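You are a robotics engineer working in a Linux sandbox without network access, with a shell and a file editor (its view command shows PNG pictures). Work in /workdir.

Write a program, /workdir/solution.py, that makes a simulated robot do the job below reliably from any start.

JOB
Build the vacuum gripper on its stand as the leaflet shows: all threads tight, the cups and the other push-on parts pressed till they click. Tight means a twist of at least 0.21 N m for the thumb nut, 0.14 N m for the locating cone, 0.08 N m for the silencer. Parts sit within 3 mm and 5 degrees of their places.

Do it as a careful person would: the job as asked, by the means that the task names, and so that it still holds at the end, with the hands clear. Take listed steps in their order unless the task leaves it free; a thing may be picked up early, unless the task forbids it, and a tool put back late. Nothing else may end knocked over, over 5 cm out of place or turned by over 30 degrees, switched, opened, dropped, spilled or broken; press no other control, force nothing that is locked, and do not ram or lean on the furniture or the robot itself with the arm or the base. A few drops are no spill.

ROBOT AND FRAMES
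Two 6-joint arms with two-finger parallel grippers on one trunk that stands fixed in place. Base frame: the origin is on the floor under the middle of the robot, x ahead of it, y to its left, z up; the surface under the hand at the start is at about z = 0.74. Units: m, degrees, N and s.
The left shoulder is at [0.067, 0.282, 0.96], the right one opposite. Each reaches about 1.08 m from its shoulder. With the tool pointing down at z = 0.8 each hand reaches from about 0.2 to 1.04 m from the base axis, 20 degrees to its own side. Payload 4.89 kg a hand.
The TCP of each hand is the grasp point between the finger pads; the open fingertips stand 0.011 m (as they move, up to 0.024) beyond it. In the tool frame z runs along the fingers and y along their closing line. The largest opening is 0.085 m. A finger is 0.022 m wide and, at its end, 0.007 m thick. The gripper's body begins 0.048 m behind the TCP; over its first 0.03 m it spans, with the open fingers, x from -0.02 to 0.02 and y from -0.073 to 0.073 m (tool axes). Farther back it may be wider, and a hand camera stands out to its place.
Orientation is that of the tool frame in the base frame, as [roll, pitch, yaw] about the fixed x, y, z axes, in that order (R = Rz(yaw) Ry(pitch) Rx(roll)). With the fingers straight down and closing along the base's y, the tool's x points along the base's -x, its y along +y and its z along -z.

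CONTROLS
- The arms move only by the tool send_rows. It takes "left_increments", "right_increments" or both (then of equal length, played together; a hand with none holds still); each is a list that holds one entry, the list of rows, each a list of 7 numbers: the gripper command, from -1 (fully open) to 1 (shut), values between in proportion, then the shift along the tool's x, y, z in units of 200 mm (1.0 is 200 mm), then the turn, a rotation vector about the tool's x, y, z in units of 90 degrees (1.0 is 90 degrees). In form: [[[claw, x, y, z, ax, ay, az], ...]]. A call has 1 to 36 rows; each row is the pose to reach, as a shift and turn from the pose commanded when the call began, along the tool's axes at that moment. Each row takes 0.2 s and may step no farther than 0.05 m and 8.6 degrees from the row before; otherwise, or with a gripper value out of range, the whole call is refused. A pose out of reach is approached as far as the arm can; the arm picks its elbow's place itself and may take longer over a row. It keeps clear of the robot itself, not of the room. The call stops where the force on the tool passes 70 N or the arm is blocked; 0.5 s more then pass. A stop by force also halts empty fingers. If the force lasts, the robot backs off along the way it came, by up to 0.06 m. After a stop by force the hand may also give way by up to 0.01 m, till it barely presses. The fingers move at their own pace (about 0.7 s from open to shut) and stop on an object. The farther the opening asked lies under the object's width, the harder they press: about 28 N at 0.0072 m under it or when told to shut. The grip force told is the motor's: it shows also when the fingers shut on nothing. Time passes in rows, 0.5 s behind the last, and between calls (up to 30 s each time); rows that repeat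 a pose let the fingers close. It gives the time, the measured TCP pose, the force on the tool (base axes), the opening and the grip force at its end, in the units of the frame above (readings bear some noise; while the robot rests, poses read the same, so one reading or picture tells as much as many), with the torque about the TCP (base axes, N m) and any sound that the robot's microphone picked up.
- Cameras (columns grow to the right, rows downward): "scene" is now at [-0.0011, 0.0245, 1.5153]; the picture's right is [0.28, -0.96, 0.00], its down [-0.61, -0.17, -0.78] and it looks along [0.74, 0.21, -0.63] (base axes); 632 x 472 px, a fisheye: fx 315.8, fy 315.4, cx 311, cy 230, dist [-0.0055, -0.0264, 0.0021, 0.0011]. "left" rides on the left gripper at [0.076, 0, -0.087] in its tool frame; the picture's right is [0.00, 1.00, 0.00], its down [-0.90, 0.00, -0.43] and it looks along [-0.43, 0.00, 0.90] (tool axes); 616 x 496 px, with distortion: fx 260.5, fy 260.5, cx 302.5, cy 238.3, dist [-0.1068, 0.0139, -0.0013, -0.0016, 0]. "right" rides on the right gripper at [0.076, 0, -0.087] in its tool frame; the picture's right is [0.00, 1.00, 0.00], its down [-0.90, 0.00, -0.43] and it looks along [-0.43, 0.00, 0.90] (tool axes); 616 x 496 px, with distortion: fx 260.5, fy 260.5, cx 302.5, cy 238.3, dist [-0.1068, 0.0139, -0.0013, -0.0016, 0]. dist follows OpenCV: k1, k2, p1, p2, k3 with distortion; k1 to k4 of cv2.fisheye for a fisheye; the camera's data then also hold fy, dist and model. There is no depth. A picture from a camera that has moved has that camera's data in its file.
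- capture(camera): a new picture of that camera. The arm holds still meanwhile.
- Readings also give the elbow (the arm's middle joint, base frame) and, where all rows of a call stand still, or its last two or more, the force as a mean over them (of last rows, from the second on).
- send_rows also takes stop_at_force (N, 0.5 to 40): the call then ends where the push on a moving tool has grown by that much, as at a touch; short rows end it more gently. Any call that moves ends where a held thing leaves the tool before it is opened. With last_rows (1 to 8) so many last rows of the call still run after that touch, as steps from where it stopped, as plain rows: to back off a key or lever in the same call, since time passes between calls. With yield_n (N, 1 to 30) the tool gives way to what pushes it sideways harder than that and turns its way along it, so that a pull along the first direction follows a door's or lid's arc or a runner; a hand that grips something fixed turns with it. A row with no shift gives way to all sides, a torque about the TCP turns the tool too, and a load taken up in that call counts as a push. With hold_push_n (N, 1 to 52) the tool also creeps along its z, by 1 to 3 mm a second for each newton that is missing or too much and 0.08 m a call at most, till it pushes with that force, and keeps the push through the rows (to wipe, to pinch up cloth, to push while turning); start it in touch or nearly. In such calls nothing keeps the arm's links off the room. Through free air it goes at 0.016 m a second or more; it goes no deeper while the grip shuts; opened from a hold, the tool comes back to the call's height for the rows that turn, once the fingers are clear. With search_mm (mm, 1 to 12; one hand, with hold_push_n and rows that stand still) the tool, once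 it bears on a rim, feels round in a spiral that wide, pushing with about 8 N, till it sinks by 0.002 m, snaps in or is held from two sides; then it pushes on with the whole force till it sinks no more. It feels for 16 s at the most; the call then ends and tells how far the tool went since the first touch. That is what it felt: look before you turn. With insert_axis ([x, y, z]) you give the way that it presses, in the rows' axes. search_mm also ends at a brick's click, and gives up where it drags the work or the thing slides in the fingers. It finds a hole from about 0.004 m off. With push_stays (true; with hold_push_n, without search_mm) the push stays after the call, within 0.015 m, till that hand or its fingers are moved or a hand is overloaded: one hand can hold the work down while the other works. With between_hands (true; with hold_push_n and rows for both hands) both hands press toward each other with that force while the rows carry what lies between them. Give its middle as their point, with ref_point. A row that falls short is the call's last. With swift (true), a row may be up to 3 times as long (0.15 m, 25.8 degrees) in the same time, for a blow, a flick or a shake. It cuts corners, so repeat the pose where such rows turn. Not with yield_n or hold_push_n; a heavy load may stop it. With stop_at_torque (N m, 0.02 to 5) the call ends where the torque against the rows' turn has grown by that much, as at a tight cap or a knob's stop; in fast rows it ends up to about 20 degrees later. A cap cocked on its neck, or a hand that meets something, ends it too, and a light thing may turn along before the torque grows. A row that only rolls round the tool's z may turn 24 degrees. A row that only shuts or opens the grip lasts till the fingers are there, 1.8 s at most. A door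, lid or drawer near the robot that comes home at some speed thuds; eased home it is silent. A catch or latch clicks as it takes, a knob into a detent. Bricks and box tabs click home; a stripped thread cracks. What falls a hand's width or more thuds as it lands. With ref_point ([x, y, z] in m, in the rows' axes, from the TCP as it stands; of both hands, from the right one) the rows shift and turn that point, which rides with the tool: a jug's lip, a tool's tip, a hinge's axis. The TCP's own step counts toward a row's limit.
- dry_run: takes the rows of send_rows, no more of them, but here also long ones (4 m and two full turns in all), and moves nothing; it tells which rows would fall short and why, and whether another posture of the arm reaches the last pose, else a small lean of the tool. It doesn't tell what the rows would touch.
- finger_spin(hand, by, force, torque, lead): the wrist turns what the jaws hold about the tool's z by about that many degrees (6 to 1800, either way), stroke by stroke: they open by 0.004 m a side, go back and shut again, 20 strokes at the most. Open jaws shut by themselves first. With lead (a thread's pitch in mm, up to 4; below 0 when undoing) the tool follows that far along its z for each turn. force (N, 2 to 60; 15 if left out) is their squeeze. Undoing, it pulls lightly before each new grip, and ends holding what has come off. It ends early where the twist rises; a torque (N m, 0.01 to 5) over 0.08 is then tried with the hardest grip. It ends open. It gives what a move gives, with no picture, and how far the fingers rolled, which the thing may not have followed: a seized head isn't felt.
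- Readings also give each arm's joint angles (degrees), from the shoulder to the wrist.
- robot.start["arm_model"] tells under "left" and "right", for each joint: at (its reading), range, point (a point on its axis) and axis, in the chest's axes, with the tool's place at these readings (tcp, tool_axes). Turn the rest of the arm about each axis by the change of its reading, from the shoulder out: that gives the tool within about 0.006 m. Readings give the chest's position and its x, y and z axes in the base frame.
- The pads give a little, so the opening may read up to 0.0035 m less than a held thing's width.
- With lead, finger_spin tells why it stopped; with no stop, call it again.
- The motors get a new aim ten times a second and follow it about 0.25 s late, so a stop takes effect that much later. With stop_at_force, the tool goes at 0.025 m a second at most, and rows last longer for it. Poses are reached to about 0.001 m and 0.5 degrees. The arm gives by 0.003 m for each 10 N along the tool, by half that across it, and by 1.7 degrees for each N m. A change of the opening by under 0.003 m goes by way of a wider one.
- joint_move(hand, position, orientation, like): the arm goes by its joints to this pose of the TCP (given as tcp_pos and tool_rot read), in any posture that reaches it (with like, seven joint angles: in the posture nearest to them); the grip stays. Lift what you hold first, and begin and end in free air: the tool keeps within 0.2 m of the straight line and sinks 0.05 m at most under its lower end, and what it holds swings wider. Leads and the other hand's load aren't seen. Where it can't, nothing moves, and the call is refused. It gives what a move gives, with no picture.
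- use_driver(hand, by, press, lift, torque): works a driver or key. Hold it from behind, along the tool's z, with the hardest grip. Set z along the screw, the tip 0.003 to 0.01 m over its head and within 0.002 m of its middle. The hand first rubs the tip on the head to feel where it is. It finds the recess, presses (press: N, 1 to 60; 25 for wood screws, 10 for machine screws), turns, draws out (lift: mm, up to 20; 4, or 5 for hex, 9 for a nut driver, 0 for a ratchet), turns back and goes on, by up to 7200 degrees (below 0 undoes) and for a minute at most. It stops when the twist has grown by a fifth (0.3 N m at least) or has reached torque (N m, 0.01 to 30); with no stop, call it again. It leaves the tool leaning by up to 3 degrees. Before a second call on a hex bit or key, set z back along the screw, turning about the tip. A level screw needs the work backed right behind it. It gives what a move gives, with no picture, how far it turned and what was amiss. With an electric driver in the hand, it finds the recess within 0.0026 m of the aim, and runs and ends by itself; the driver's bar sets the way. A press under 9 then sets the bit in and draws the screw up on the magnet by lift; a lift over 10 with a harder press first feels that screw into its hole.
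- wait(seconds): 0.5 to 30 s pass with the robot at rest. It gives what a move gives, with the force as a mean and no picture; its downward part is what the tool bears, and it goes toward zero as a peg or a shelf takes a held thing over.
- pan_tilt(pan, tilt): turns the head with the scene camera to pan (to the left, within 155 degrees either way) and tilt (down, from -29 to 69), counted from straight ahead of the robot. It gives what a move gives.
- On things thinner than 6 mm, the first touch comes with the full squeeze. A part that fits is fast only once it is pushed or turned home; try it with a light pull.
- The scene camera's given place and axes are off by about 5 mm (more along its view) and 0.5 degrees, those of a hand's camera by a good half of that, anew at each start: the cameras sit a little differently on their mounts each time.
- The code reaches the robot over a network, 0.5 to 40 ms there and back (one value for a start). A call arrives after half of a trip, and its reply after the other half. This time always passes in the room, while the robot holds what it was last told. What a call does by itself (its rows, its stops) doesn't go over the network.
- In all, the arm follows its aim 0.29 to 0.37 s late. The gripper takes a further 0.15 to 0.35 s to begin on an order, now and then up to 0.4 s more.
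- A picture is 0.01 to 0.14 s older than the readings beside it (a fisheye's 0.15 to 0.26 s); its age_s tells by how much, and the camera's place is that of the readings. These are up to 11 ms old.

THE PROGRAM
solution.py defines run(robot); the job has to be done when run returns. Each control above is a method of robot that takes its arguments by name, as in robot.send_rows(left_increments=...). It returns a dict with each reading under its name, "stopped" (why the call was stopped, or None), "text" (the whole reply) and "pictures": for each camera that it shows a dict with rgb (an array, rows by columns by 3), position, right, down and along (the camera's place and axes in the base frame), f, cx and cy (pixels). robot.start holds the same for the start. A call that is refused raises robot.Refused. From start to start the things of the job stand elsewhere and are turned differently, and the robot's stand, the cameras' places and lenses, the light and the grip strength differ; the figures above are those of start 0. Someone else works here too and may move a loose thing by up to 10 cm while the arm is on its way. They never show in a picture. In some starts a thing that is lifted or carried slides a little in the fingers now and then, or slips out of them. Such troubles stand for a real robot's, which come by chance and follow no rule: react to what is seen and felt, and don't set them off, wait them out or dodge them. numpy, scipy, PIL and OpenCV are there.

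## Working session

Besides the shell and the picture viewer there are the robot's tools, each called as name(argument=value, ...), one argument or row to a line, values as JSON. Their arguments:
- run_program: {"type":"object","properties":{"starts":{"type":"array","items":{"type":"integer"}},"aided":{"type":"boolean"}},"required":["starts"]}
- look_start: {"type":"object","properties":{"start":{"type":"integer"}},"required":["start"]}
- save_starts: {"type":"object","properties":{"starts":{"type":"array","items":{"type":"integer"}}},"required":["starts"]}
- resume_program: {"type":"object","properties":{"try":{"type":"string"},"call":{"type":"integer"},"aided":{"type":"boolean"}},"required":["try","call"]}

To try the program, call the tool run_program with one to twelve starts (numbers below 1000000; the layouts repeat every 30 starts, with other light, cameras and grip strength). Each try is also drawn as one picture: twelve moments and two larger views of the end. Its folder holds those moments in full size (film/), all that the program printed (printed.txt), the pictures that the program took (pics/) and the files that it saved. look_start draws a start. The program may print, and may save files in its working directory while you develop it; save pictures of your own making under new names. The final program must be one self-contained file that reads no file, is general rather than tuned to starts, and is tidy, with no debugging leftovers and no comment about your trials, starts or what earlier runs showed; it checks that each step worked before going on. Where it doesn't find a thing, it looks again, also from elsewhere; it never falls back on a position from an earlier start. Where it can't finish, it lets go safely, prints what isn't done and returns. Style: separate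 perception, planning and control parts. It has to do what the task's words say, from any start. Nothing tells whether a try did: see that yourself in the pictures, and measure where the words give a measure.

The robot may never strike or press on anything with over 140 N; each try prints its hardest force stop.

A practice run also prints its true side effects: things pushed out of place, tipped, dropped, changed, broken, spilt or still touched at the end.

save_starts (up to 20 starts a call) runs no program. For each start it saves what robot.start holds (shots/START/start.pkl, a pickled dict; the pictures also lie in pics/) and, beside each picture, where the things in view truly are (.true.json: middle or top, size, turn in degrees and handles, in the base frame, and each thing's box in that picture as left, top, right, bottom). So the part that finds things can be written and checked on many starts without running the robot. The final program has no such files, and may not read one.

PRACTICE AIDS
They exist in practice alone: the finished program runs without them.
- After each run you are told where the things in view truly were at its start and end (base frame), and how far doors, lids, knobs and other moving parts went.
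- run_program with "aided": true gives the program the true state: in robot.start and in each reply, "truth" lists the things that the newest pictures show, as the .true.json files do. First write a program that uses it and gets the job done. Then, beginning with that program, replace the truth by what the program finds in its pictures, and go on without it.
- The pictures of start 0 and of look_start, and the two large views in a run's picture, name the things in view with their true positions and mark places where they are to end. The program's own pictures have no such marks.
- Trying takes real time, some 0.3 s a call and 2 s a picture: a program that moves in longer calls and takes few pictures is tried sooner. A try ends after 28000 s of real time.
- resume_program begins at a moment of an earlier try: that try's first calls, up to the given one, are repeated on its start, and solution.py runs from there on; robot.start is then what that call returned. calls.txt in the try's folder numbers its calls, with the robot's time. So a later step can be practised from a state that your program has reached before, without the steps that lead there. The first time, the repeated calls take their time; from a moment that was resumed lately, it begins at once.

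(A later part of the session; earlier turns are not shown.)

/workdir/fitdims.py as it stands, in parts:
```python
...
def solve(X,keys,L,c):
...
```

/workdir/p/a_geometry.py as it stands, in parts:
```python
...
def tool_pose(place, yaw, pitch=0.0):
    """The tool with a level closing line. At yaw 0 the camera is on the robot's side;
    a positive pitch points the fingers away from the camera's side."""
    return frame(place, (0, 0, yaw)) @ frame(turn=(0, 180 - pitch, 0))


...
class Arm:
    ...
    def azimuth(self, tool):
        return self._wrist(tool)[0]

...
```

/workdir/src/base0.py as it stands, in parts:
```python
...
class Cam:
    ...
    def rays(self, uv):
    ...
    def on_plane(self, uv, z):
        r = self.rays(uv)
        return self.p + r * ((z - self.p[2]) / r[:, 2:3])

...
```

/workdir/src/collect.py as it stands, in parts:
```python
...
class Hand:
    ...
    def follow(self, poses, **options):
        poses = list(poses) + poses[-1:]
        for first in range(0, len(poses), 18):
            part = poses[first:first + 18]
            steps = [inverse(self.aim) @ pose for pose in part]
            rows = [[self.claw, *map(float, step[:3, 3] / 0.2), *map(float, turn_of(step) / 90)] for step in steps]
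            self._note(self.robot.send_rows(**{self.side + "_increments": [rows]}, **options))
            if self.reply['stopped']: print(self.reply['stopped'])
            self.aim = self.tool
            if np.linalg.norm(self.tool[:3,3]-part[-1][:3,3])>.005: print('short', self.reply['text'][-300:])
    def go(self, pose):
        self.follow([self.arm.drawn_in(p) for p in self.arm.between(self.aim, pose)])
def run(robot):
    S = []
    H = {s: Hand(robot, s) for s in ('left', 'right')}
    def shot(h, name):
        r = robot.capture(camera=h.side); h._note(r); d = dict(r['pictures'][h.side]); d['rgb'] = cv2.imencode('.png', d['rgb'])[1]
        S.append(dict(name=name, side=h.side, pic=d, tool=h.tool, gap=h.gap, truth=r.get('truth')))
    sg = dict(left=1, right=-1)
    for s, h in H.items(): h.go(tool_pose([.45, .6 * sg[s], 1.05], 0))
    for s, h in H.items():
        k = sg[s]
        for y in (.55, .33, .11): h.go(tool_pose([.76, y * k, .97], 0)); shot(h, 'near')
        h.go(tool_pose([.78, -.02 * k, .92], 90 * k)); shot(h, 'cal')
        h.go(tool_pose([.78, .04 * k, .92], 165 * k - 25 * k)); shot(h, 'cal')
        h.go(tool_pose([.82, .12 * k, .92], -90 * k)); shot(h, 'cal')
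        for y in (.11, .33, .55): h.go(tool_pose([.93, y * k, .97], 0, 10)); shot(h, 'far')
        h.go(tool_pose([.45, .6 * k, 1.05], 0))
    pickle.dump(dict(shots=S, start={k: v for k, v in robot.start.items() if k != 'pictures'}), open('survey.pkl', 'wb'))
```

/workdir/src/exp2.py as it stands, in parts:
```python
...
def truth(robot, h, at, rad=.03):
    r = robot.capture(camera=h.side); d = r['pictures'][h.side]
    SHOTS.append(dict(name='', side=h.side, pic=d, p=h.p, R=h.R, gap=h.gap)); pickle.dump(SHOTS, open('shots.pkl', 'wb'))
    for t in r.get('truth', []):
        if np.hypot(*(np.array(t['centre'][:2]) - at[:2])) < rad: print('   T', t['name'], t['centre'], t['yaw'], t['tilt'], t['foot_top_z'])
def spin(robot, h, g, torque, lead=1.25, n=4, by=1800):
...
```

```bash
cd /workdir && sed -i 's/r = robot.capture(camera=h.side); h._note(r); d =/r = robot.capture(camera=h.side); d =/' src/collect.py && sed -i "s/print('short', self.reply\['text'\]\[-300:\])/print('short', np.round(self.tool[:3,3]-part[-1][:3,3],3), [l[:120] for l in self.reply['text'].split('\\\\n') if not l.startswith(('left','right','chest','head','time'))])/" src/collect.py && grep -n short src/collect.py && cat p/a_geometry.py src/collect.py > solution.py && python -c "import solution" && cat runs/017_start3/printed.txt | head -30
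```

```text
22:            if np.linalg.norm(self.tool[:3,3]-part[-1][:3,3])>.005: print('short', np.round(self.tool[:3,3]-part[-1][:3,3],3), [l[:120] for l in self.reply['text'].split('\n') if not l.startswith(('left','right','chest','head','time'))])
Traceback (most recent call last):
  File "solution.py", line 193, in run
    for y in (.55, .33, .11): h.go(tool_pose([.76, y * k, .97], 0)); shot(h, 'near')
                                                                     ~~~~^^^^^^^^^^^
  File "solution.py", line 187, in shot
    r = robot.capture(camera=h.side); h._note(r); d = dict(r['pictures'][h.side]); d['rgb'] = cv2.imencode('.png', d['rgb'])[1]
                                      ~~~~~~~^^^
  File "solution.py", line 168, in _note
    self.tool = frame(reply[self.side + "_tcp_pos"])
                      ~~~~~^^^^^^^^^^^^^^^^^^^^^^^^
KeyError: 'left_tcp_pos'
```

run_program(
  starts=[1],
  aided=true,
)

```text
start 1: the program ran to its end; ended at 66 s after 42 calls; force stops 0; side effects: none; picture: runs/018_start1/film.png
truly, at the start (base frame, m): gripper beam middle [0.865, 0.3, 0.766], turned -2.0 degrees; cross arm middle [0.989, 0.405, 0.766], turned -89.0 degrees; coil spring middle [0.732, 0.043, 0.752], turned 114.0 degrees; coil spring middle [0.849, 0.192, 0.752], turned -125.0 degrees; cross arm middle [0.826, 0.514, 0.766], turned 86.0 degrees; coil spring middle [0.961, 0.176, 0.752], turned 178.0 degrees; coil spring middle [0.749, -0.414, 0.752], turned -168.0 degrees; thumb nut middle [0.67, -0.357, 0.75], turned -6.0 degrees; locating cone middle [0.895, -0.347, 0.775], turned -74.0 degrees; bellows cup middle [0.888, -0.101, 0.755], turned -176.0 degrees; bellows cup middle [1.119, -0.35, 0.755], turned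 112.0 degrees; thumb nut middle [0.85, -0.298, 0.75], turned 139.0 degrees; locating cone middle [0.727, -0.233, 0.775], turned -152.0 degrees; bellows cup middle [1.053, -0.23, 0.755], turned -167.0 degrees; bellows cup middle [0.814, -0.504, 0.755], turned 147.0 degrees; vacuum ejector middle [0.959, -0.519, 0.759], turned -65.0 degrees
truly, at the end (base frame, m): gripper beam middle [0.865, 0.3, 0.766], turned -2.0 degrees; cross arm middle [0.989, 0.405, 0.766], turned -89.0 degrees; coil spring middle [0.732, 0.043, 0.752], turned 114.0 degrees; coil spring middle [0.849, 0.192, 0.752], turned -125.0 degrees; cross arm middle [0.826, 0.514, 0.766], turned 86.0 degrees; coil spring middle [0.961, 0.176, 0.752], turned 178.0 degrees; thumb nut middle [0.67, -0.357, 0.75], turned -6.0 degrees; locating cone middle [0.895, -0.347, 0.775], turned -74.0 degrees; bellows cup middle [0.888, -0.101, 0.755], turned -176.0 degrees; bellows cup middle [1.119, -0.35, 0.755], turned 112.0 degrees; locating cone middle [0.727, -0.233, 0.775], turned -152.0 degrees; bellows cup middle [1.053, -0.23, 0.755], turned -167.0 degrees; bellows cup middle [0.814, -0.504, 0.755], turned 147.0 degrees; vacuum ejector middle [0.959, -0.519, 0.759], turned -65.0 degrees; silencer middle [0.687, -0.505, 0.76], turned 114.0 degrees; part sensor middle [0.808, -0.249, 0.768], turned 100.0 degrees
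short [ 0.001 -0.005  0.001] []
```

```bash
cd /workdir && cat > showsurvey.py <<'E'
import sys,pickle,cv2,numpy as np
D=pickle.load(open(sys.argv[1]+'/survey.pkl','rb'))['shots']
idx=[int(i) for i in sys.argv[2].split(',')] if len(sys.argv)>2 else range(len(D))
ims=[cv2.imdecode(D[i]['pic']['rgb'],1)[:420] for i in idx]
cols=3
while len(ims)%cols: ims.append(ims[0]*0)
cv2.imwrite('v/a.png',np.vstack([np.hstack(ims[k:k+cols]) for k in range(0,len(ims),cols)])[...,::-1])
E
python showsurvey.py runs/018_start1 9,10,11,12,13,14,15,16,17
```

```text
(no output)
```

View /workdir/v/a.png

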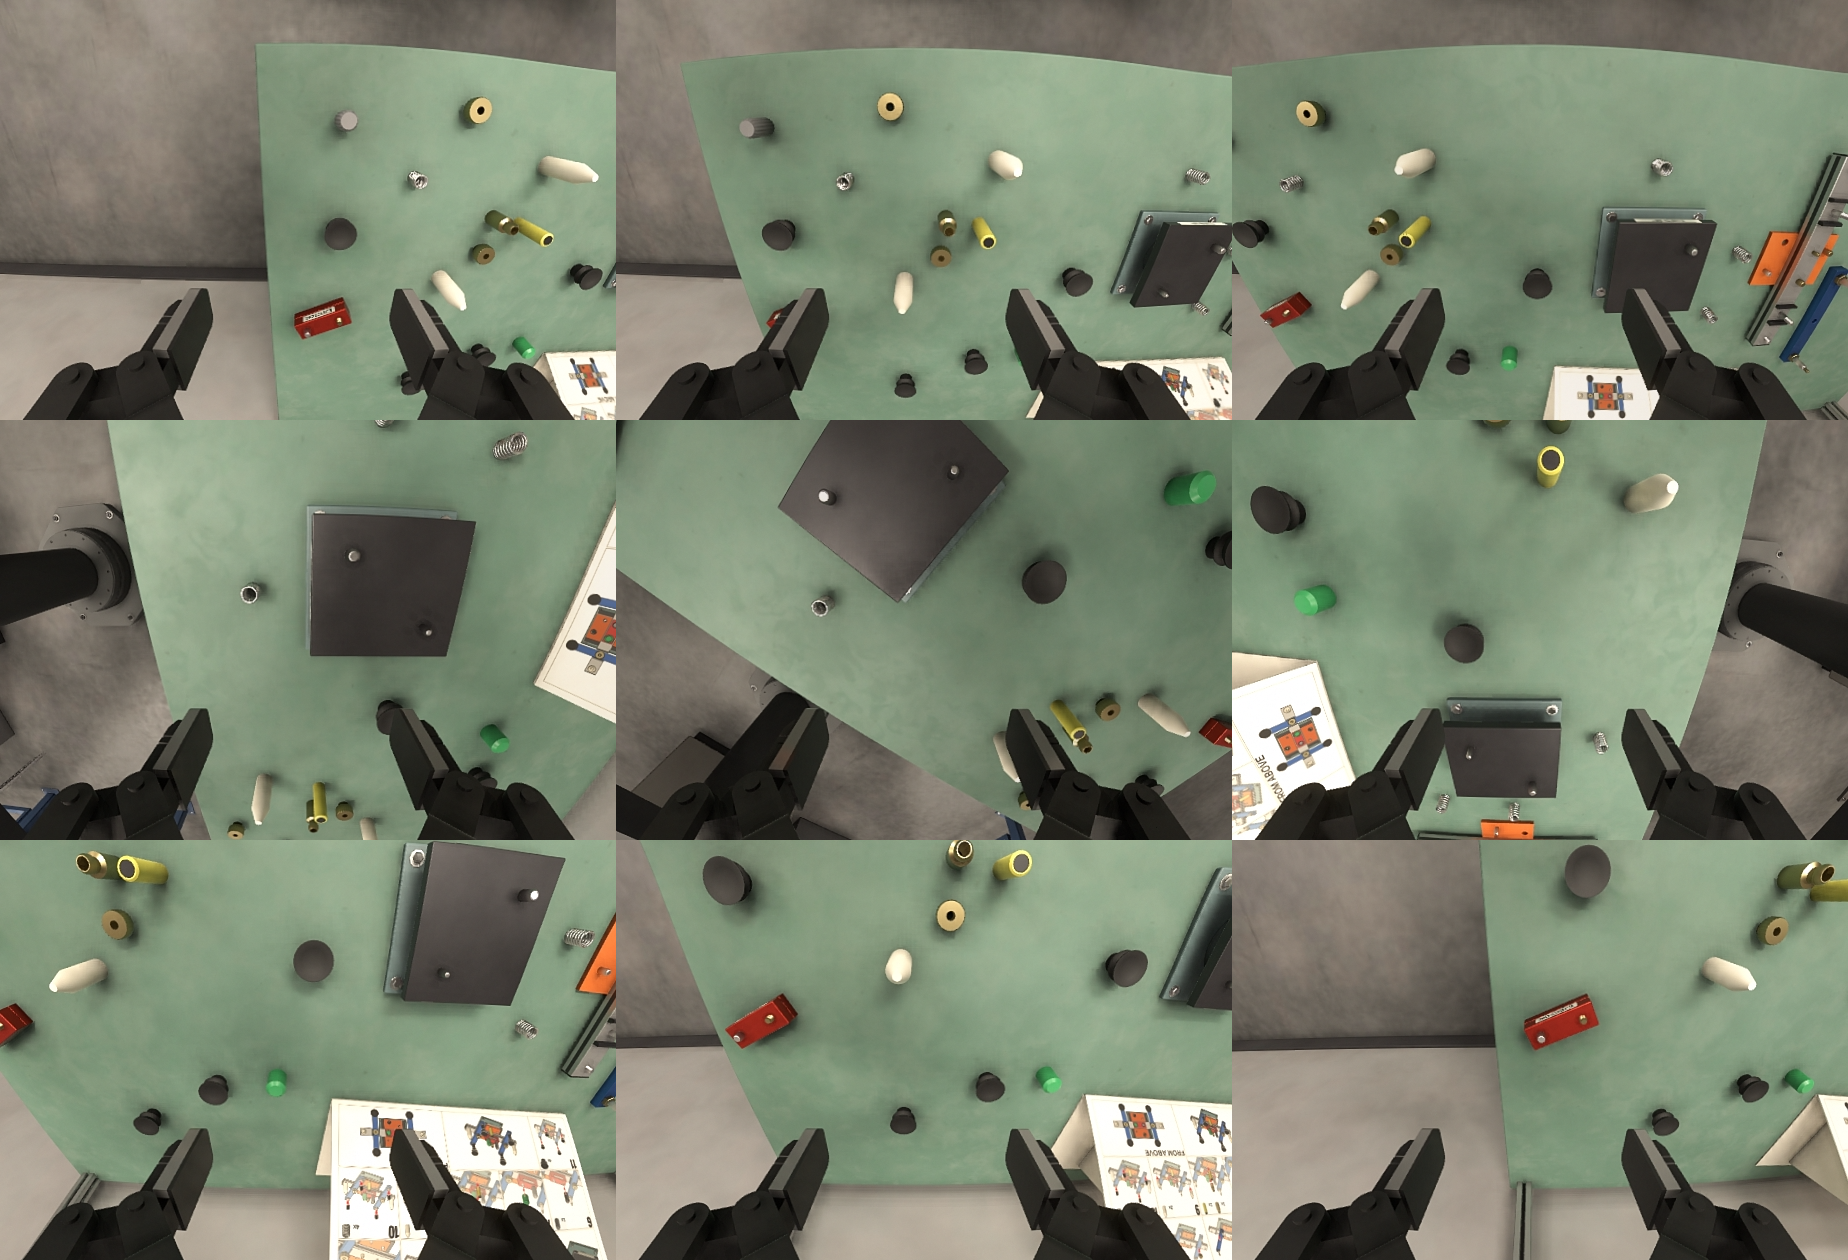

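```bash
cd /workdir && python - <<'E'
import re
s=open('src/collect.py').read()
a=s.index("        for y in (.55, .33, .11)"); b=s.index("        h.go(tool_pose([.45, .6 * k, 1.05], 0))\n    pickle")
s=s[:a]+'''        for y in (.55, .33, .11): h.go(tool_pose([.76, y * k, .97], 0)); shot(h, 'near')
        for turn in (-135, -45, 45, 135):
            p = [.82, .05, .91]
            h.go(tool_pose(p, h.arm.azimuth(tool_pose(p, 0)) + turn * k)); shot(h, 'cal')
        h.go(tool_pose([.82, .11 * k, .97], 0))
        for y in (.11, .33, .55): h.go(tool_pose([.95, y * k, .96], 0, 18)); shot(h, 'far')
'''+s[b:]
s=s.replace(">.005: print",">.008: print")
open('src/collect.py','w').write(s)
import json,glob,numpy as np
zs=set()
for i in range(30):
    for f in glob.glob(f'shots/{i}/pics/*scene*.true.json'):
        t=json.load(open(f)); t=t if isinstance(t,list) else t.get('things',t)
        zs|={round(x['foot_top_z'][0],3) for x in t}
print(zs)
E
cat p/a_geometry.py src/collect.py > solution.py; python - <<'E'
import json,glob
t=json.load(open(glob.glob('/workdir/shots/3/pics/*scene*.true.json')[0])); print(str(t)[:700])
E
```

```text
{0.74, 0.739, 0.738}
{'time_s': 0.0, 'things': [{'name': 'gripper beam', 'centre': [0.82, 0.108, 0.766], 'size': [0.324, 0.13, 0.052], 'yaw': 1.0, 'tilt': 0, 'foot_top_z': [0.74, 0.792], 'box': [214, 172, 252, 241]}, {'name': 'cross arm', 'centre': [0.901, 0.274, 0.766], 'size': [0.026, 0.216, 0.053], 'yaw': 104.0, 'tilt': 0, 'foot_top_z': [0.74, 0.793], 'box': [182, 173, 199, 218]}, {'name': 'coil spring', 'centre': [0.719, 0.011, 0.752], 'size': [0.017, 0.017, 0.024], 'yaw': 74.0, 'tilt': 0, 'foot_top_z': [0.74, 0.764]}, {'name': 'coil spring', 'centre': [0.811, -0.24, 0.752], 'size': [0.017, 0.017, 0.024], 'yaw': -98.0, 'tilt': 0, 'foot_top_z':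 [0.74, 0.764]}, {'name': 'cross arm', 'centre': [0.887, 0.491, 0.
```

run_program(
  starts=[32,33,35,37,40,43,46,49,52,57],
  aided=true,
)

```text
start 32: the program ran to its end; ended at 75 s after 48 calls; force stops 0; side effects: none; picture: runs/019_start32/film.png
truly, at the start (base frame, m): gripper beam middle [0.853, 0.17, 0.766], turned -21.0 degrees; cross arm middle [0.755, 0.357, 0.766], turned 75.0 degrees; coil spring middle [0.656, 0.009, 0.752], turned 58.0 degrees; coil spring middle [0.703, -0.008, 0.752], turned -157.0 degrees; cross arm middle [0.767, 0.449, 0.766], turned 83.0 degrees; coil spring middle [0.651, -0.117, 0.752], turned -112.0 degrees; coil spring middle [0.911, -0.223, 0.752], turned 173.0 degrees; thumb nut middle [0.934, -0.382, 0.75], turned -29.0 degrees; locating cone middle [0.754, -0.519, 0.775], turned -121.0 degrees; bellows cup middle [0.731, -0.583, 0.755], turned -164.0 degrees; bellows cup middle [1.049, -0.347, 0.755], turned 118.0 degrees; thumb nut middle [0.956, -0.228, 0.75], turned 148.0 degrees; locating cone middle [1.09, -0.451, 0.775], turned -98.0 degrees; bellows cup middle [0.808, -0.18, 0.755], turned -106.0 degrees; bellows cup middle [0.7, -0.106, 0.755], turned -164.0 degrees; vacuum ejector middle [0.853, -0.43, 0.759], turned -69.0 degrees
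truly, at the end (base frame, m): gripper beam middle [0.853, 0.17, 0.766], turned -21.0 degrees; cross arm middle [0.755, 0.357, 0.766], turned 75.0 degrees; coil spring middle [0.656, 0.009, 0.752], turned 58.0 degrees; coil spring middle [0.703, -0.008, 0.752], turned -157.0 degrees; cross arm middle [0.767, 0.449, 0.766], turned 83.0 degrees; coil spring middle [0.651, -0.117, 0.752], turned -112.0 degrees; thumb nut middle [0.934, -0.382, 0.75], turned -29.0 degrees; locating cone middle [0.754, -0.519, 0.775], turned -121.0 degrees; bellows cup middle [0.731, -0.583, 0.755], turned -164.0 degrees; bellows cup middle [1.049, -0.347, 0.755], turned 118.0 degrees; locating cone middle [1.09, -0.451, 0.775], turned -98.0 degrees; bellows cup middle [0.808, -0.18, 0.755], turned -106.0 degrees; bellows cup middle [0.7, -0.106, 0.755], turned -164.0 degrees; vacuum ejector middle [0.853, -0.43, 0.759], turned -69.0 degrees; silencer middle [0.713, -0.32, 0.76], turned -164.0 degrees; vacuum filter middle [0.97, -0.557, 0.757], turned -71.0 degrees

start 33: the program ran to its end; ended at 75 s after 48 calls; force stops 0; side effects: none; picture: runs/019_start33/film.png
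truly, at the start (base frame, m): gripper beam middle [0.82, 0.108, 0.766], turned 1.0 degrees; cross arm middle [0.901, 0.274, 0.766], turned 104.0 degrees; coil spring middle [0.719, 0.011, 0.752], turned 74.0 degrees; coil spring middle [0.811, -0.24, 0.752], turned -98.0 degrees; cross arm middle [0.887, 0.491, 0.766], turned -51.0 degrees; coil spring middle [0.701, -0.174, 0.752], turned -144.0 degrees; coil spring middle [0.845, -0.175, 0.752], turned 139.0 degrees; thumb nut middle [0.734, -0.094, 0.75], turned 93.0 degrees; locating cone middle [0.707, -0.602, 0.775], turned 127.0 degrees; bellows cup middle [0.857, -0.5, 0.755], turned -74.0 degrees; bellows cup middle [0.681, -0.285, 0.755], turned -169.0 degrees; thumb nut middle [0.857, -0.245, 0.75], turned -85.0 degrees; locating cone middle [0.765, -0.532, 0.775], turned -94.0 degrees; bellows cup middle [0.737, -0.369, 0.755], turned 32.0 degrees; bellows cup middle [0.681, -0.436, 0.755], turned -51.0 degrees; vacuum ejector middle [1.073, -0.541, 0.759], turned -151.0 degrees
truly, at the end (base frame, m): gripper beam middle [0.82, 0.108, 0.766], turned 1.0 degrees; cross arm middle [0.901, 0.274, 0.766], turned 104.0 degrees; coil spring middle [0.719, 0.011, 0.752], turned 74.0 degrees; coil spring middle [0.811, -0.24, 0.752], turned -98.0 degrees; cross arm middle [0.887, 0.491, 0.766], turned -51.0 degrees; coil spring middle [0.701, -0.174, 0.752], turned -144.0 degrees; coil spring middle [0.845, -0.175, 0.752], turned 139.0 degrees; thumb nut middle [0.734, -0.094, 0.75], turned 93.0 degrees; locating cone middle [0.707, -0.602, 0.775], turned 127.0 degrees; bellows cup middle [0.857, -0.5, 0.755], turned -74.0 degrees; bellows cup middle [0.681, -0.285, 0.755], turned -169.0 degrees; locating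 cone middle [0.765, -0.532, 0.775], turned -94.0 degrees; bellows cup middle [0.737, -0.369, 0.755], turned 32.0 degrees; bellows cup middle [0.681, -0.436, 0.755], turned -51.0 degrees; vacuum ejector middle [1.073, -0.541, 0.759], turned -151.0 degrees; silencer middle [0.894, -0.192, 0.76], turned 164.0 degrees

start 35: the program ran to its end; ended at 73 s after 48 calls; force stops 0; side effects: none; picture: runs/019_start35/film.png
truly, at the start (base frame, m): gripper beam middle [0.889, 0.329, 0.766], turned -1.0 degrees; cross arm middle [0.849, 0.464, 0.766], turned -106.0 degrees; coil spring middle [0.777, -0.041, 0.752], turned -123.0 degrees; coil spring middle [0.667, -0.141, 0.752], turned -169.0 degrees; cross arm middle [0.914, 0.586, 0.766], turned -88.0 degrees; coil spring middle [0.762, -0.293, 0.752], turned 142.0 degrees; coil spring middle [0.7, 0.0, 0.752], turned -118.0 degrees; thumb nut middle [0.851, -0.334, 0.75], turned -169.0 degrees; locating cone middle [0.91, -0.339, 0.775], turned -13.0 degrees; bellows cup middle [0.677, -0.227, 0.755], turned -141.0 degrees; bellows cup middle [0.834, -0.022, 0.755], turned 120.0 degrees; thumb nut middle [0.847, -0.251, 0.75], turned -169.0 degrees; locating cone middle [0.661, -0.093, 0.775], turned 100.0 degrees; bellows cup middle [1.052, -0.409, 0.755], turned 140.0 degrees; bellows cup middle [0.664, -0.292, 0.755], turned -79.0 degrees; vacuum ejector middle [0.976, -0.182, 0.759], turned 128.0 degrees
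truly, at the end (base frame, m): gripper beam middle [0.889, 0.329, 0.766], turned -1.0 degrees; cross arm middle [0.849, 0.464, 0.766], turned -106.0 degrees; coil spring middle [0.777, -0.041, 0.752], turned -123.0 degrees; coil spring middle [0.667, -0.141, 0.752], turned -169.0 degrees; cross arm middle [0.914, 0.586, 0.766], turned -88.0 degrees; coil spring middle [0.7, 0.0, 0.752], turned -118.0 degrees; locating cone middle [0.91, -0.339, 0.775], turned -13.0 degrees; bellows cup middle [0.677, -0.227, 0.755], turned -141.0 degrees; bellows cup middle [0.834, -0.022, 0.755], turned 120.0 degrees; locating cone middle [0.661, -0.093, 0.775], turned 100.0 degrees; bellows cup middle [1.052, -0.409, 0.755], turned 140.0 degrees; bellows cup middle [0.664, -0.292, 0.755], turned -79.0 degrees; vacuum ejector middle [0.976, -0.182, 0.759], turned 128.0 degrees; silencer middle [0.727, -0.348, 0.76], turned 136.0 degrees; vacuum filter middle [0.847, -0.114, 0.757], turned 43.0 degrees; part sensor middle [0.852, -0.388, 0.768], turned 110.0 degrees

start 37: the program ran to its end; ended at 75 s after 48 calls; force stops 0; side effects: none; picture: runs/019_start37/film.png
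truly, at the start (base frame, m): gripper beam middle [0.839, 0.375, 0.766], turned 9.0 degrees; cross arm middle [0.787, 0.512, 0.766], turned 88.0 degrees; coil spring middle [0.697, 0.049, 0.752], turned 101.0 degrees; coil spring middle [0.642, 0.047, 0.752], turned -83.0 degrees; cross arm middle [0.822, 0.627, 0.766], turned 72.0 degrees; coil spring middle [0.754, 0.07, 0.752], turned -3.0 degrees; thumb nut middle [0.803, -0.216, 0.75], turned 166.0 degrees; locating cone middle [0.807, -0.291, 0.775], turned -86.0 degrees; bellows cup middle [0.738, 0.197, 0.755], turned -150.0 degrees; bellows cup middle [0.916, -0.122, 0.755], turned -173.0 degrees; thumb nut middle [0.908, -0.247, 0.75], turned 33.0 degrees; locating cone middle [0.784, -0.122, 0.775], turned 35.0 degrees; bellows cup middle [0.977, -0.158, 0.755], turned -37.0 degrees; bellows cup middle [0.728, -0.074, 0.755], turned 178.0 degrees; vacuum ejector middle [0.84, -0.052, 0.759], turned 168.0 degrees; silencer middle [0.749, -0.428, 0.76], turned 158.0 degrees
truly, at the end (base frame, m): gripper beam middle [0.839, 0.375, 0.766], turned 9.0 degrees; cross arm middle [0.787, 0.512, 0.766], turned 88.0 degrees; coil spring middle [0.697, 0.049, 0.752], turned 101.0 degrees; coil spring middle [0.642, 0.047, 0.752], turned -83.0 degrees; cross arm middle [0.822, 0.627, 0.766], turned 72.0 degrees; coil spring middle [0.754, 0.07, 0.752], turned -3.0 degrees; coil spring middle [0.811, 0.012, 0.752], turned 4.0 degrees; thumb nut middle [0.803, -0.216, 0.75], turned 166.0 degrees; locating cone middle [0.807, -0.291, 0.775], turned -86.0 degrees; bellows cup middle [0.738, 0.197, 0.755], turned -150.0 degrees; bellows cup middle [0.916, -0.122, 0.755], turned -173.0 degrees; locating cone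 middle [0.784, -0.122, 0.775], turned 35.0 degrees; bellows cup middle [0.977, -0.158, 0.755], turned -37.0 degrees; bellows cup middle [0.728, -0.074, 0.755], turned 178.0 degrees; vacuum ejector middle [0.84, -0.052, 0.759], turned 168.0 degrees; silencer middle [0.749, -0.428, 0.76], turned 158.0 degrees

start 40: the program ran to its end; ended at 76 s after 48 calls; force stops 0; side effects: none; picture: runs/019_start40/film.png
truly, at the start (base frame, m): gripper beam middle [0.862, 0.174, 0.766], turned 176.0 degrees; cross arm middle [0.913, 0.293, 0.766], turned -88.0 degrees; coil spring middle [0.647, -0.223, 0.752], turned 84.0 degrees; coil spring middle [0.681, -0.168, 0.752], turned 16.0 degrees; cross arm middle [0.842, 0.465, 0.766], turned -26.0 degrees; coil spring middle [0.743, -0.013, 0.752], turned -51.0 degrees; coil spring middle [0.777, -0.498, 0.752], turned 117.0 degrees; thumb nut middle [0.912, -0.412, 0.75], turned 128.0 degrees; locating cone middle [0.984, -0.057, 0.775], turned -20.0 degrees; bellows cup middle [0.819, -0.378, 0.755], turned -60.0 degrees; bellows cup middle [0.922, -0.233, 0.755], turned -25.0 degrees; thumb nut middle [1.036, -0.503, 0.75], turned 76.0 degrees; locating cone middle [0.694, -0.544, 0.775], turned -92.0 degrees; bellows cup middle [0.698, -0.381, 0.755], turned 44.0 degrees; bellows cup middle [0.931, -0.489, 0.755], turned 35.0 degrees; vacuum ejector middle [0.758, -0.201, 0.759], turned -100.0 degrees
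truly, at the end (base frame, m): gripper beam middle [0.862, 0.174, 0.766], turned 176.0 degrees; cross arm middle [0.913, 0.293, 0.766], turned -88.0 degrees; coil spring middle [0.647, -0.223, 0.752], turned 84.0 degrees; coil spring middle [0.681, -0.168, 0.752], turned 16.0 degrees; cross arm middle [0.842, 0.465, 0.766], turned -26.0 degrees; coil spring middle [0.743, -0.013, 0.752], turned -51.0 degrees; coil spring middle [0.777, -0.498, 0.752], turned 117.0 degrees; thumb nut middle [0.912, -0.412, 0.75], turned 128.0 degrees; locating cone middle [0.984, -0.057, 0.775], turned -20.0 degrees; bellows cup middle [0.819, -0.378, 0.755], turned -60.0 degrees; bellows cup middle [0.922, -0.233, 0.755], turned -25.0 degrees; locating cone middle [0.694, -0.544, 0.775], turned -92.0 degrees; bellows cup middle [0.698, -0.381, 0.755], turned 44.0 degrees; bellows cup middle [0.931, -0.489, 0.755], turned 35.0 degrees; vacuum ejector middle [0.758, -0.201, 0.759], turned -100.0 degrees; silencer middle [0.677, -0.6, 0.76], turned -141.0 degrees

start 43: the program ran to its end; ended at 73 s after 48 calls; force stops 0; side effects: none; picture: runs/019_start43/film.png
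truly, at the start (base frame, m): gripper beam middle [0.856, 0.328, 0.766], turned -4.0 degrees; cross arm middle [0.732, 0.476, 0.766], turned 79.0 degrees; coil spring middle [0.736, 0.018, 0.752], turned 79.0 degrees; coil spring middle [0.733, -0.161, 0.752], turned -81.0 degrees; cross arm middle [0.756, 0.585, 0.766], turned -75.0 degrees; coil spring middle [0.681, 0.049, 0.752], turned 167.0 degrees; coil spring middle [0.862, 0.193, 0.752], turned -94.0 degrees; thumb nut middle [0.95, 0.207, 0.75], turned -170.0 degrees; locating cone middle [0.882, -0.054, 0.775], turned 62.0 degrees; bellows cup middle [0.701, -0.077, 0.755], turned -179.0 degrees; bellows cup middle [0.865, -0.118, 0.755], turned -159.0 degrees; thumb nut middle [0.943, -0.042, 0.75], turned -18.0 degrees; locating cone middle [0.946, -0.218, 0.775], turned -18.0 degrees; bellows cup middle [0.705, -0.297, 0.755], turned 125.0 degrees; bellows cup middle [0.832, -0.228, 0.755], turned -99.0 degrees; vacuum ejector middle [0.981, 0.029, 0.759], turned -166.0 degrees
truly, at the end (base frame, m): gripper beam middle [0.856, 0.328, 0.766], turned -4.0 degrees; cross arm middle [0.732, 0.476, 0.766], turned 79.0 degrees; coil spring middle [0.736, 0.018, 0.752], turned 79.0 degrees; coil spring middle [0.733, -0.161, 0.752], turned -81.0 degrees; cross arm middle [0.756, 0.585, 0.766], turned -75.0 degrees; coil spring middle [0.681, 0.049, 0.752], turned 167.0 degrees; thumb nut middle [0.95, 0.207, 0.75], turned -170.0 degrees; locating cone middle [0.882, -0.054, 0.775], turned 62.0 degrees; bellows cup middle [0.701, -0.077, 0.755], turned -179.0 degrees; bellows cup middle [0.865, -0.118, 0.755], turned -159.0 degrees; locating cone middle [0.946, -0.218, 0.775], turned -18.0 degrees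; bellows cup middle [0.705, -0.297, 0.755], turned 125.0 degrees; bellows cup middle [0.832, -0.228, 0.755], turned -99.0 degrees; vacuum ejector middle [0.981, 0.029, 0.759], turned -166.0 degrees; silencer middle [0.901, -0.247, 0.76], turned -149.0 degrees; vacuum filter middle [1.01, -0.217, 0.757], turned 3.0 degrees

start 46: the program ran to its end; ended at 75 s after 48 calls; force stops 0; side effects: none; picture: runs/019_start46/film.png
truly, at the start (base frame, m): gripper beam middle [0.816, 0.298, 0.766], turned 4.0 degrees; cross arm middle [0.825, 0.407, 0.766], turned -90.0 degrees; coil spring middle [0.846, 0.162, 0.752], turned 23.0 degrees; coil spring middle [0.678, -0.069, 0.752], turned 143.0 degrees; cross arm middle [0.757, 0.52, 0.766], turned -51.0 degrees; coil spring middle [0.79, -0.115, 0.752], turned -39.0 degrees; coil spring middle [0.807, 0.191, 0.752], turned -98.0 degrees; thumb nut middle [1.002, 0.086, 0.75], turned 61.0 degrees; locating cone middle [0.866, -0.109, 0.775], turned -152.0 degrees; bellows cup middle [0.764, -0.173, 0.755], turned -5.0 degrees; bellows cup middle [0.695, 0.14, 0.755], turned 80.0 degrees; thumb nut middle [0.886, -0.332, 0.75], turned 61.0 degrees; locating cone middle [0.716, -0.384, 0.775], turned -123.0 degrees; bellows cup middle [0.889, -0.172, 0.755], turned -147.0 degrees; bellows cup middle [0.7, -0.446, 0.755], turned 33.0 degrees; vacuum ejector middle [0.818, -0.328, 0.759], turned -86.0 degrees
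truly, at the end (base frame, m): gripper beam middle [0.816, 0.298, 0.766], turned 4.0 degrees; cross arm middle [0.825, 0.407, 0.766], turned -90.0 degrees; coil spring middle [0.846, 0.162, 0.752], turned 23.0 degrees; coil spring middle [0.678, -0.069, 0.752], turned 143.0 degrees; cross arm middle [0.757, 0.52, 0.766], turned -51.0 degrees; coil spring middle [0.79, -0.115, 0.752], turned -39.0 degrees; coil spring middle [0.807, 0.191, 0.752], turned -98.0 degrees; thumb nut middle [1.002, 0.086, 0.75], turned 61.0 degrees; locating cone middle [0.866, -0.109, 0.775], turned -152.0 degrees; bellows cup middle [0.764, -0.173, 0.755], turned -5.0 degrees; bellows cup middle [0.695, 0.14, 0.755], turned 80.0 degrees; locating cone middle [0.716, -0.384, 0.775], turned -123.0 degrees; bellows cup middle [0.889, -0.172, 0.755], turned -147.0 degrees; bellows cup middle [0.7, -0.446, 0.755], turned 33.0 degrees; vacuum ejector middle [0.818, -0.328, 0.759], turned -86.0 degrees; silencer middle [0.843, -0.406, 0.76], turned 137.0 degrees

start 49: the program ran to its end; ended at 72 s after 48 calls; force stops 0; side effects: none; picture: runs/019_start49/film.png
truly, at the start (base frame, m): gripper beam middle [0.873, 0.297, 0.766], turned -19.0 degrees; cross arm middle [0.945, 0.561, 0.766], turned -86.0 degrees; coil spring middle [0.695, -0.022, 0.752], turned 99.0 degrees; coil spring middle [0.871, 0.13, 0.752], turned 136.0 degrees; cross arm middle [0.727, 0.444, 0.766], turned -87.0 degrees; coil spring middle [0.674, 0.144, 0.752], turned 75.0 degrees; coil spring middle [0.673, 0.031, 0.752], turned 12.0 degrees; thumb nut middle [0.934, -0.499, 0.75], turned -143.0 degrees; locating cone middle [0.687, -0.221, 0.775], turned -89.0 degrees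; bellows cup middle [0.879, -0.203, 0.755], turned 1.0 degrees; bellows cup middle [0.695, 0.095, 0.755], turned 3.0 degrees; thumb nut middle [0.958, -0.02, 0.75], turned 121.0 degrees; locating cone middle [0.779, -0.381, 0.775], turned 172.0 degrees; bellows cup middle [0.678, -0.295, 0.755], turned -1.0 degrees; bellows cup middle [0.95, -0.162, 0.755], turned 133.0 degrees; vacuum ejector middle [0.894, -0.379, 0.759], turned -48.0 degrees
truly, at the end (base frame, m): gripper beam middle [0.873, 0.297, 0.766], turned -19.0 degrees; cross arm middle [0.945, 0.561, 0.766], turned -86.0 degrees; coil spring middle [0.695, -0.022, 0.752], turned 99.0 degrees; cross arm middle [0.727, 0.444, 0.766], turned -87.0 degrees; coil spring middle [0.674, 0.144, 0.752], turned 75.0 degrees; coil spring middle [0.673, 0.031, 0.752], turned 12.0 degrees; thumb nut middle [0.934, -0.499, 0.75], turned -143.0 degrees; locating cone middle [0.687, -0.221, 0.775], turned -89.0 degrees; bellows cup middle [0.879, -0.203, 0.755], turned 1.0 degrees; bellows cup middle [0.695, 0.095, 0.755], turned 3.0 degrees; locating cone middle [0.779, -0.381, 0.775], turned 172.0 degrees; bellows cup middle [0.678, -0.295, 0.755], turned -1.0 degrees; bellows cup middle [0.95, -0.162, 0.755], turned 133.0 degrees; vacuum ejector middle [0.894, -0.379, 0.759], turned -48.0 degrees; vacuum filter middle [0.879, -0.085, 0.757], turned 163.0 degrees; part sensor middle [0.728, -0.117, 0.768], turned -104.0 degrees
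short [ 0.005 -0.002  0.007] []

start 52: the program ran to its end; ended at 74 s after 48 calls; force stops 0; side effects: none; picture: runs/019_start52/film.png
truly, at the start (base frame, m): gripper beam middle [0.829, 0.156, 0.766], turned 10.0 degrees; cross arm middle [0.833, 0.329, 0.766], turned -82.0 degrees; coil spring middle [0.695, -0.054, 0.752], turned 111.0 degrees; coil spring middle [0.958, 0.01, 0.752], turned -161.0 degrees; cross arm middle [0.963, 0.453, 0.766], turned -72.0 degrees; coil spring middle [0.877, -0.276, 0.752], turned -177.0 degrees; coil spring middle [0.726, -0.098, 0.752], turned 110.0 degrees; thumb nut middle [0.809, -0.188, 0.75], turned 54.0 degrees; locating cone middle [1.025, -0.381, 0.775], turned 108.0 degrees; bellows cup middle [0.749, -0.26, 0.755], turned 166.0 degrees; bellows cup middle [0.738, -0.498, 0.755], turned 50.0 degrees; thumb nut middle [0.975, -0.438, 0.75], turned 169.0 degrees; locating cone middle [0.755, -0.334, 0.775], turned 171.0 degrees; bellows cup middle [0.95, -0.294, 0.755], turned -136.0 degrees; bellows cup middle [0.813, -0.542, 0.755], turned 172.0 degrees; vacuum ejector middle [0.658, -0.241, 0.759], turned 89.0 degrees
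truly, at the end (base frame, m): gripper beam middle [0.829, 0.156, 0.766], turned 10.0 degrees; cross arm middle [0.833, 0.329, 0.766], turned -82.0 degrees; coil spring middle [0.695, -0.054, 0.752], turned 111.0 degrees; cross arm middle [0.963, 0.453, 0.766], turned -72.0 degrees; coil spring middle [0.726, -0.098, 0.752], turned 110.0 degrees; thumb nut middle [0.809, -0.188, 0.75], turned 54.0 degrees; locating cone middle [1.025, -0.381, 0.775], turned 108.0 degrees; bellows cup middle [0.749, -0.26, 0.755], turned 166.0 degrees; bellows cup middle [0.738, -0.498, 0.755], turned 50.0 degrees; thumb nut middle [0.975, -0.438, 0.75], turned 169.0 degrees; locating cone middle [0.755, -0.334, 0.775], turned 171.0 degrees; bellows cup middle [0.95, -0.294, 0.755], turned -136.0 degrees; bellows cup middle [0.813, -0.542, 0.755], turned 172.0 degrees; vacuum ejector middle [0.658, -0.241, 0.759], turned 89.0 degrees; silencer middle [0.943, -0.235, 0.76], turned -70.0 degrees; vacuum filter middle [1.006, -0.127, 0.757], turned -169.0 degrees

start 57: the program ran to its end; ended at 77 s after 48 calls; force stops 0; side effects: none; picture: runs/019_start57/film.png
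truly, at the start (base frame, m): gripper beam middle [0.794, 0.382, 0.766], turned -1.0 degrees; cross arm middle [0.746, 0.524, 0.766], turned -98.0 degrees; coil spring middle [0.712, 0.144, 0.752], turned 130.0 degrees; coil spring middle [0.938, 0.288, 0.752], turned -105.0 degrees; cross arm middle [0.778, 0.646, 0.766], turned 66.0 degrees; coil spring middle [0.982, 0.005, 0.752], turned 36.0 degrees; coil spring middle [0.872, 0.009, 0.752], turned 92.0 degrees; thumb nut middle [0.872, -0.312, 0.75], turned -57.0 degrees; locating cone middle [0.804, -0.237, 0.775], turned -134.0 degrees; bellows cup middle [0.788, -0.341, 0.755], turned 113.0 degrees; bellows cup middle [1.027, -0.069, 0.755], turned -29.0 degrees; thumb nut middle [1.049, -0.265, 0.75], turned -173.0 degrees; locating cone middle [0.664, -0.33, 0.775], turned 58.0 degrees; bellows cup middle [0.919, -0.115, 0.755], turned -90.0 degrees; bellows cup middle [0.698, -0.046, 0.755], turned -173.0 degrees; vacuum ejector middle [0.923, -0.416, 0.759], turned -156.0 degrees
truly, at the end (base frame, m): gripper beam middle [0.794, 0.382, 0.766], turned -1.0 degrees; cross arm middle [0.746, 0.524, 0.766], turned -98.0 degrees; coil spring middle [0.712, 0.144, 0.752], turned 130.0 degrees; coil spring middle [0.938, 0.288, 0.752], turned -105.0 degrees; cross arm middle [0.778, 0.646, 0.766], turned 66.0 degrees; coil spring middle [0.872, 0.009, 0.752], turned 92.0 degrees; thumb nut middle [0.872, -0.312, 0.75], turned -57.0 degrees; locating cone middle [0.804, -0.237, 0.775], turned -134.0 degrees; bellows cup middle [0.788, -0.341, 0.755], turned 113.0 degrees; bellows cup middle [1.027, -0.069, 0.755], turned -29.0 degrees; thumb nut middle [1.049, -0.265, 0.75], turned -173.0 degrees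; locating cone middle [0.664, -0.33, 0.775], turned 58.0 degrees; bellows cup middle [0.919, -0.115, 0.755], turned -90.0 degrees; bellows cup middle [0.698, -0.046, 0.755], turned -173.0 degrees; vacuum ejector middle [0.923, -0.416, 0.759], turned -156.0 degrees; silencer middle [0.896, 0.059, 0.76], turned -129.0 degrees
```

```bash
cd /workdir && python - <<'E'
import pickle,cv2,numpy as np
D=pickle.load(open('runs/019_start57/survey.pkl','rb'))['shots']
ims=[cv2.imdecode(D[i]['pic']['rgb'],1)[...,::-1] for i in (7,9,19,14)]
sc=cv2.imread('shots/27/pics/000_scene.png')
cv2.imwrite('v/a.png',np.vstack([np.hstack(ims[:2]),np.hstack([ims[2],cv2.resize(sc[0:248,100:408],(616,496),interpolation=cv2.INTER_CUBIC)])]))
print({k:v for k,v in D[0]['pic'].items() if k!='rgb'})
E
```

```text
{'position': array([0.6836, 0.5507, 1.0537]), 'right': array([ 0.0019,  1.    , -0.0013]), 'down': array([ 0.9035, -0.0013,  0.4286]), 'along': array([ 0.4286, -0.0019, -0.9035]), 'f': 260.5, 'cx': 302.5, 'cy': 238.3, 'fy': 260.5, 'dist': array([-0.1068,  0.0139, -0.0013, -0.0016,  0.    ]), 'model': 'radial', 'age_s': 0.04}
```

View /workdir/v/a.png

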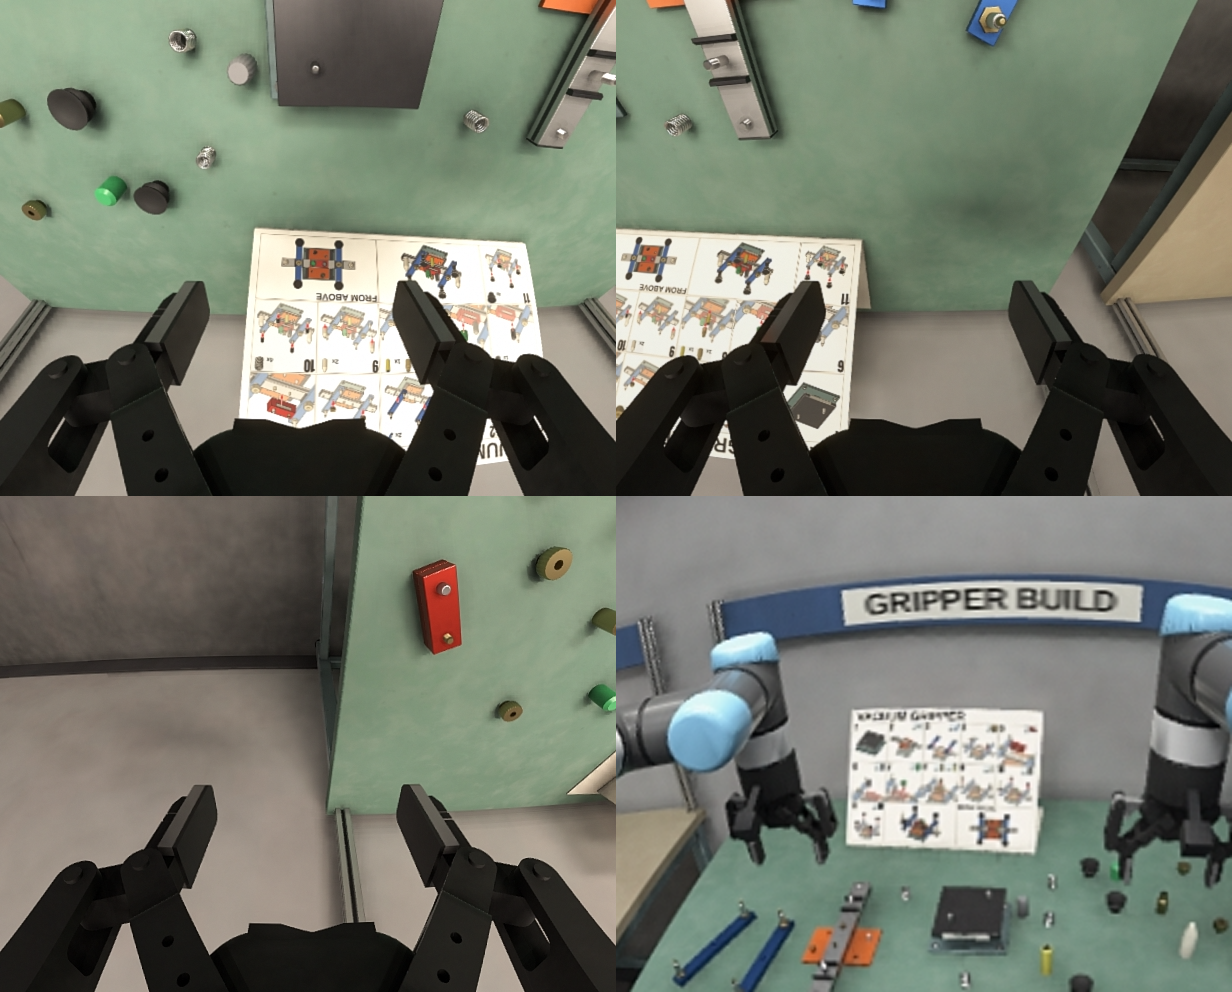

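```bash
cd /workdir && python - <<'E'
import pickle,cv2,numpy as np,glob,sys,json
sys.path.insert(0,'src'); from base0 import *
np.set_printoptions(suppress=True,precision=3,linewidth=200)
for f in sorted(glob.glob('runs/019*/survey.pkl'))[:5]:
    D=pickle.load(open(f,'rb'))['shots']; print([(D[i]['pic']['f'],D[i]['pic']['cx'],D[i]['pic']['dist'][0]) for i in (0,10)], D[0]['pic']['rgb'].size)
D=pickle.load(open('runs/019_start57/survey.pkl','rb'))['shots']
c=Cam(D[7]['pic']); print(c.on_plane([[254,228],[526,242]],.74))
c2=Cam(D[9]['pic']); print(c2.on_plane([[862-616,240],[870-616,308]],.74))
def tri(pairs):
    A=np.zeros((3,3));b=np.zeros(3)
    for c,uv in pairs:
        r=c.rays([uv])[0];M=np.eye(3)-np.outer(r,r);A+=M;b+=M@c.p
    return np.linalg.solve(A,b)
s=json.load(open('shots/27/pics/000_scene.json')); cs=Cam(s)
g=lambda x,y:((x-616)/2+100,(y-496)/2)
print(cs.on_plane([g(846,848),g(1036,853)],.74))
P=c.on_plane([[254,228],[526,242]],.74); n=np.cross(P[1]-P[0],[0,0,1]); 
for uv,p in ((g(851,710),P[1]),(g(1042,710),P[0])):
    r=cs.rays([uv])[0]; d=(P[1]-P[0]); t=((p-cs.p)@d)/(r@d); print(cs.p+t*r-p)
# boxes in all layouts
for i in range(30):
    T={}
    for f in glob.glob(f'shots/{i}/pics/*.true.json'):
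        for x in json.load(open(f))['things']:
            if x['name'] in('gripper beam','cross arm','vacuum ejector'): T[tuple(x['centre'])]=x
    out=[]
    for x in T.values():
        p=np.array(x['centre'][:2]); b=np.array([.06,.42*np.sign(p[1])]); d=p-b
        ax=x['yaw']+(90 if x['name']=='cross arm' else 0); off=(ax-np.degrees(np.arctan2(d[1],d[0]))+90)%180-90
        if np.hypot(*d)>.915: out.append((x['name'][-5:],p.tolist(),round(float(np.hypot(*d)),3),int(off)))
    if out: print(i,out)
E
```

```text
[(260.5, 302.5, np.float64(-0.1068)), (260.5, 302.5, np.float64(-0.1068))] 372377
[(260.5, 302.5, np.float64(-0.1068)), (260.5, 302.5, np.float64(-0.1068))] 359742
[(260.5, 302.5, np.float64(-0.1068)), (260.5, 302.5, np.float64(-0.1068))] 348779
[(260.5, 302.5, np.float64(-0.1068)), (260.5, 302.5, np.float64(-0.1068))] 353855
[(260.5, 302.5, np.float64(-0.1068)), (260.5, 302.5, np.float64(-0.1068))] 377303
[[1.094 0.041 0.74 ]
 [1.122 0.473 0.74 ]]
[[1.125 0.46  0.74 ]
 [1.318 0.445 0.74 ]]
[[1.102 0.462 0.74 ]
 [1.084 0.042 0.74 ]]
[ 0.169 -0.011  0.252]
[ 0.11  -0.007  0.275]
1 [('s arm', [0.989, 0.405], 0.929, 1)]
3 [('ector', [1.073, -0.541], 1.02, 35)]
5 [('ector', [0.976, -0.182], 0.946, -66)]
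9 [('ector', [0.992, -0.099], 0.986, -35)]
11 [('ector', [0.979, -0.031], 0.998, -38)]
13 [('ector', [0.981, 0.029], 1.001, 37)]
14 [('ector', [1.051, -0.359], 0.993, -4)]
17 [(' beam', [0.962, 0.237], 0.92, -73)]
25 [('ector', [0.963, -0.105], 0.956, 69)]
28 [('s arm', [0.985, 0.445], 0.925, -2), ('ector', [1.019, -0.313], 0.965, -45)]
```

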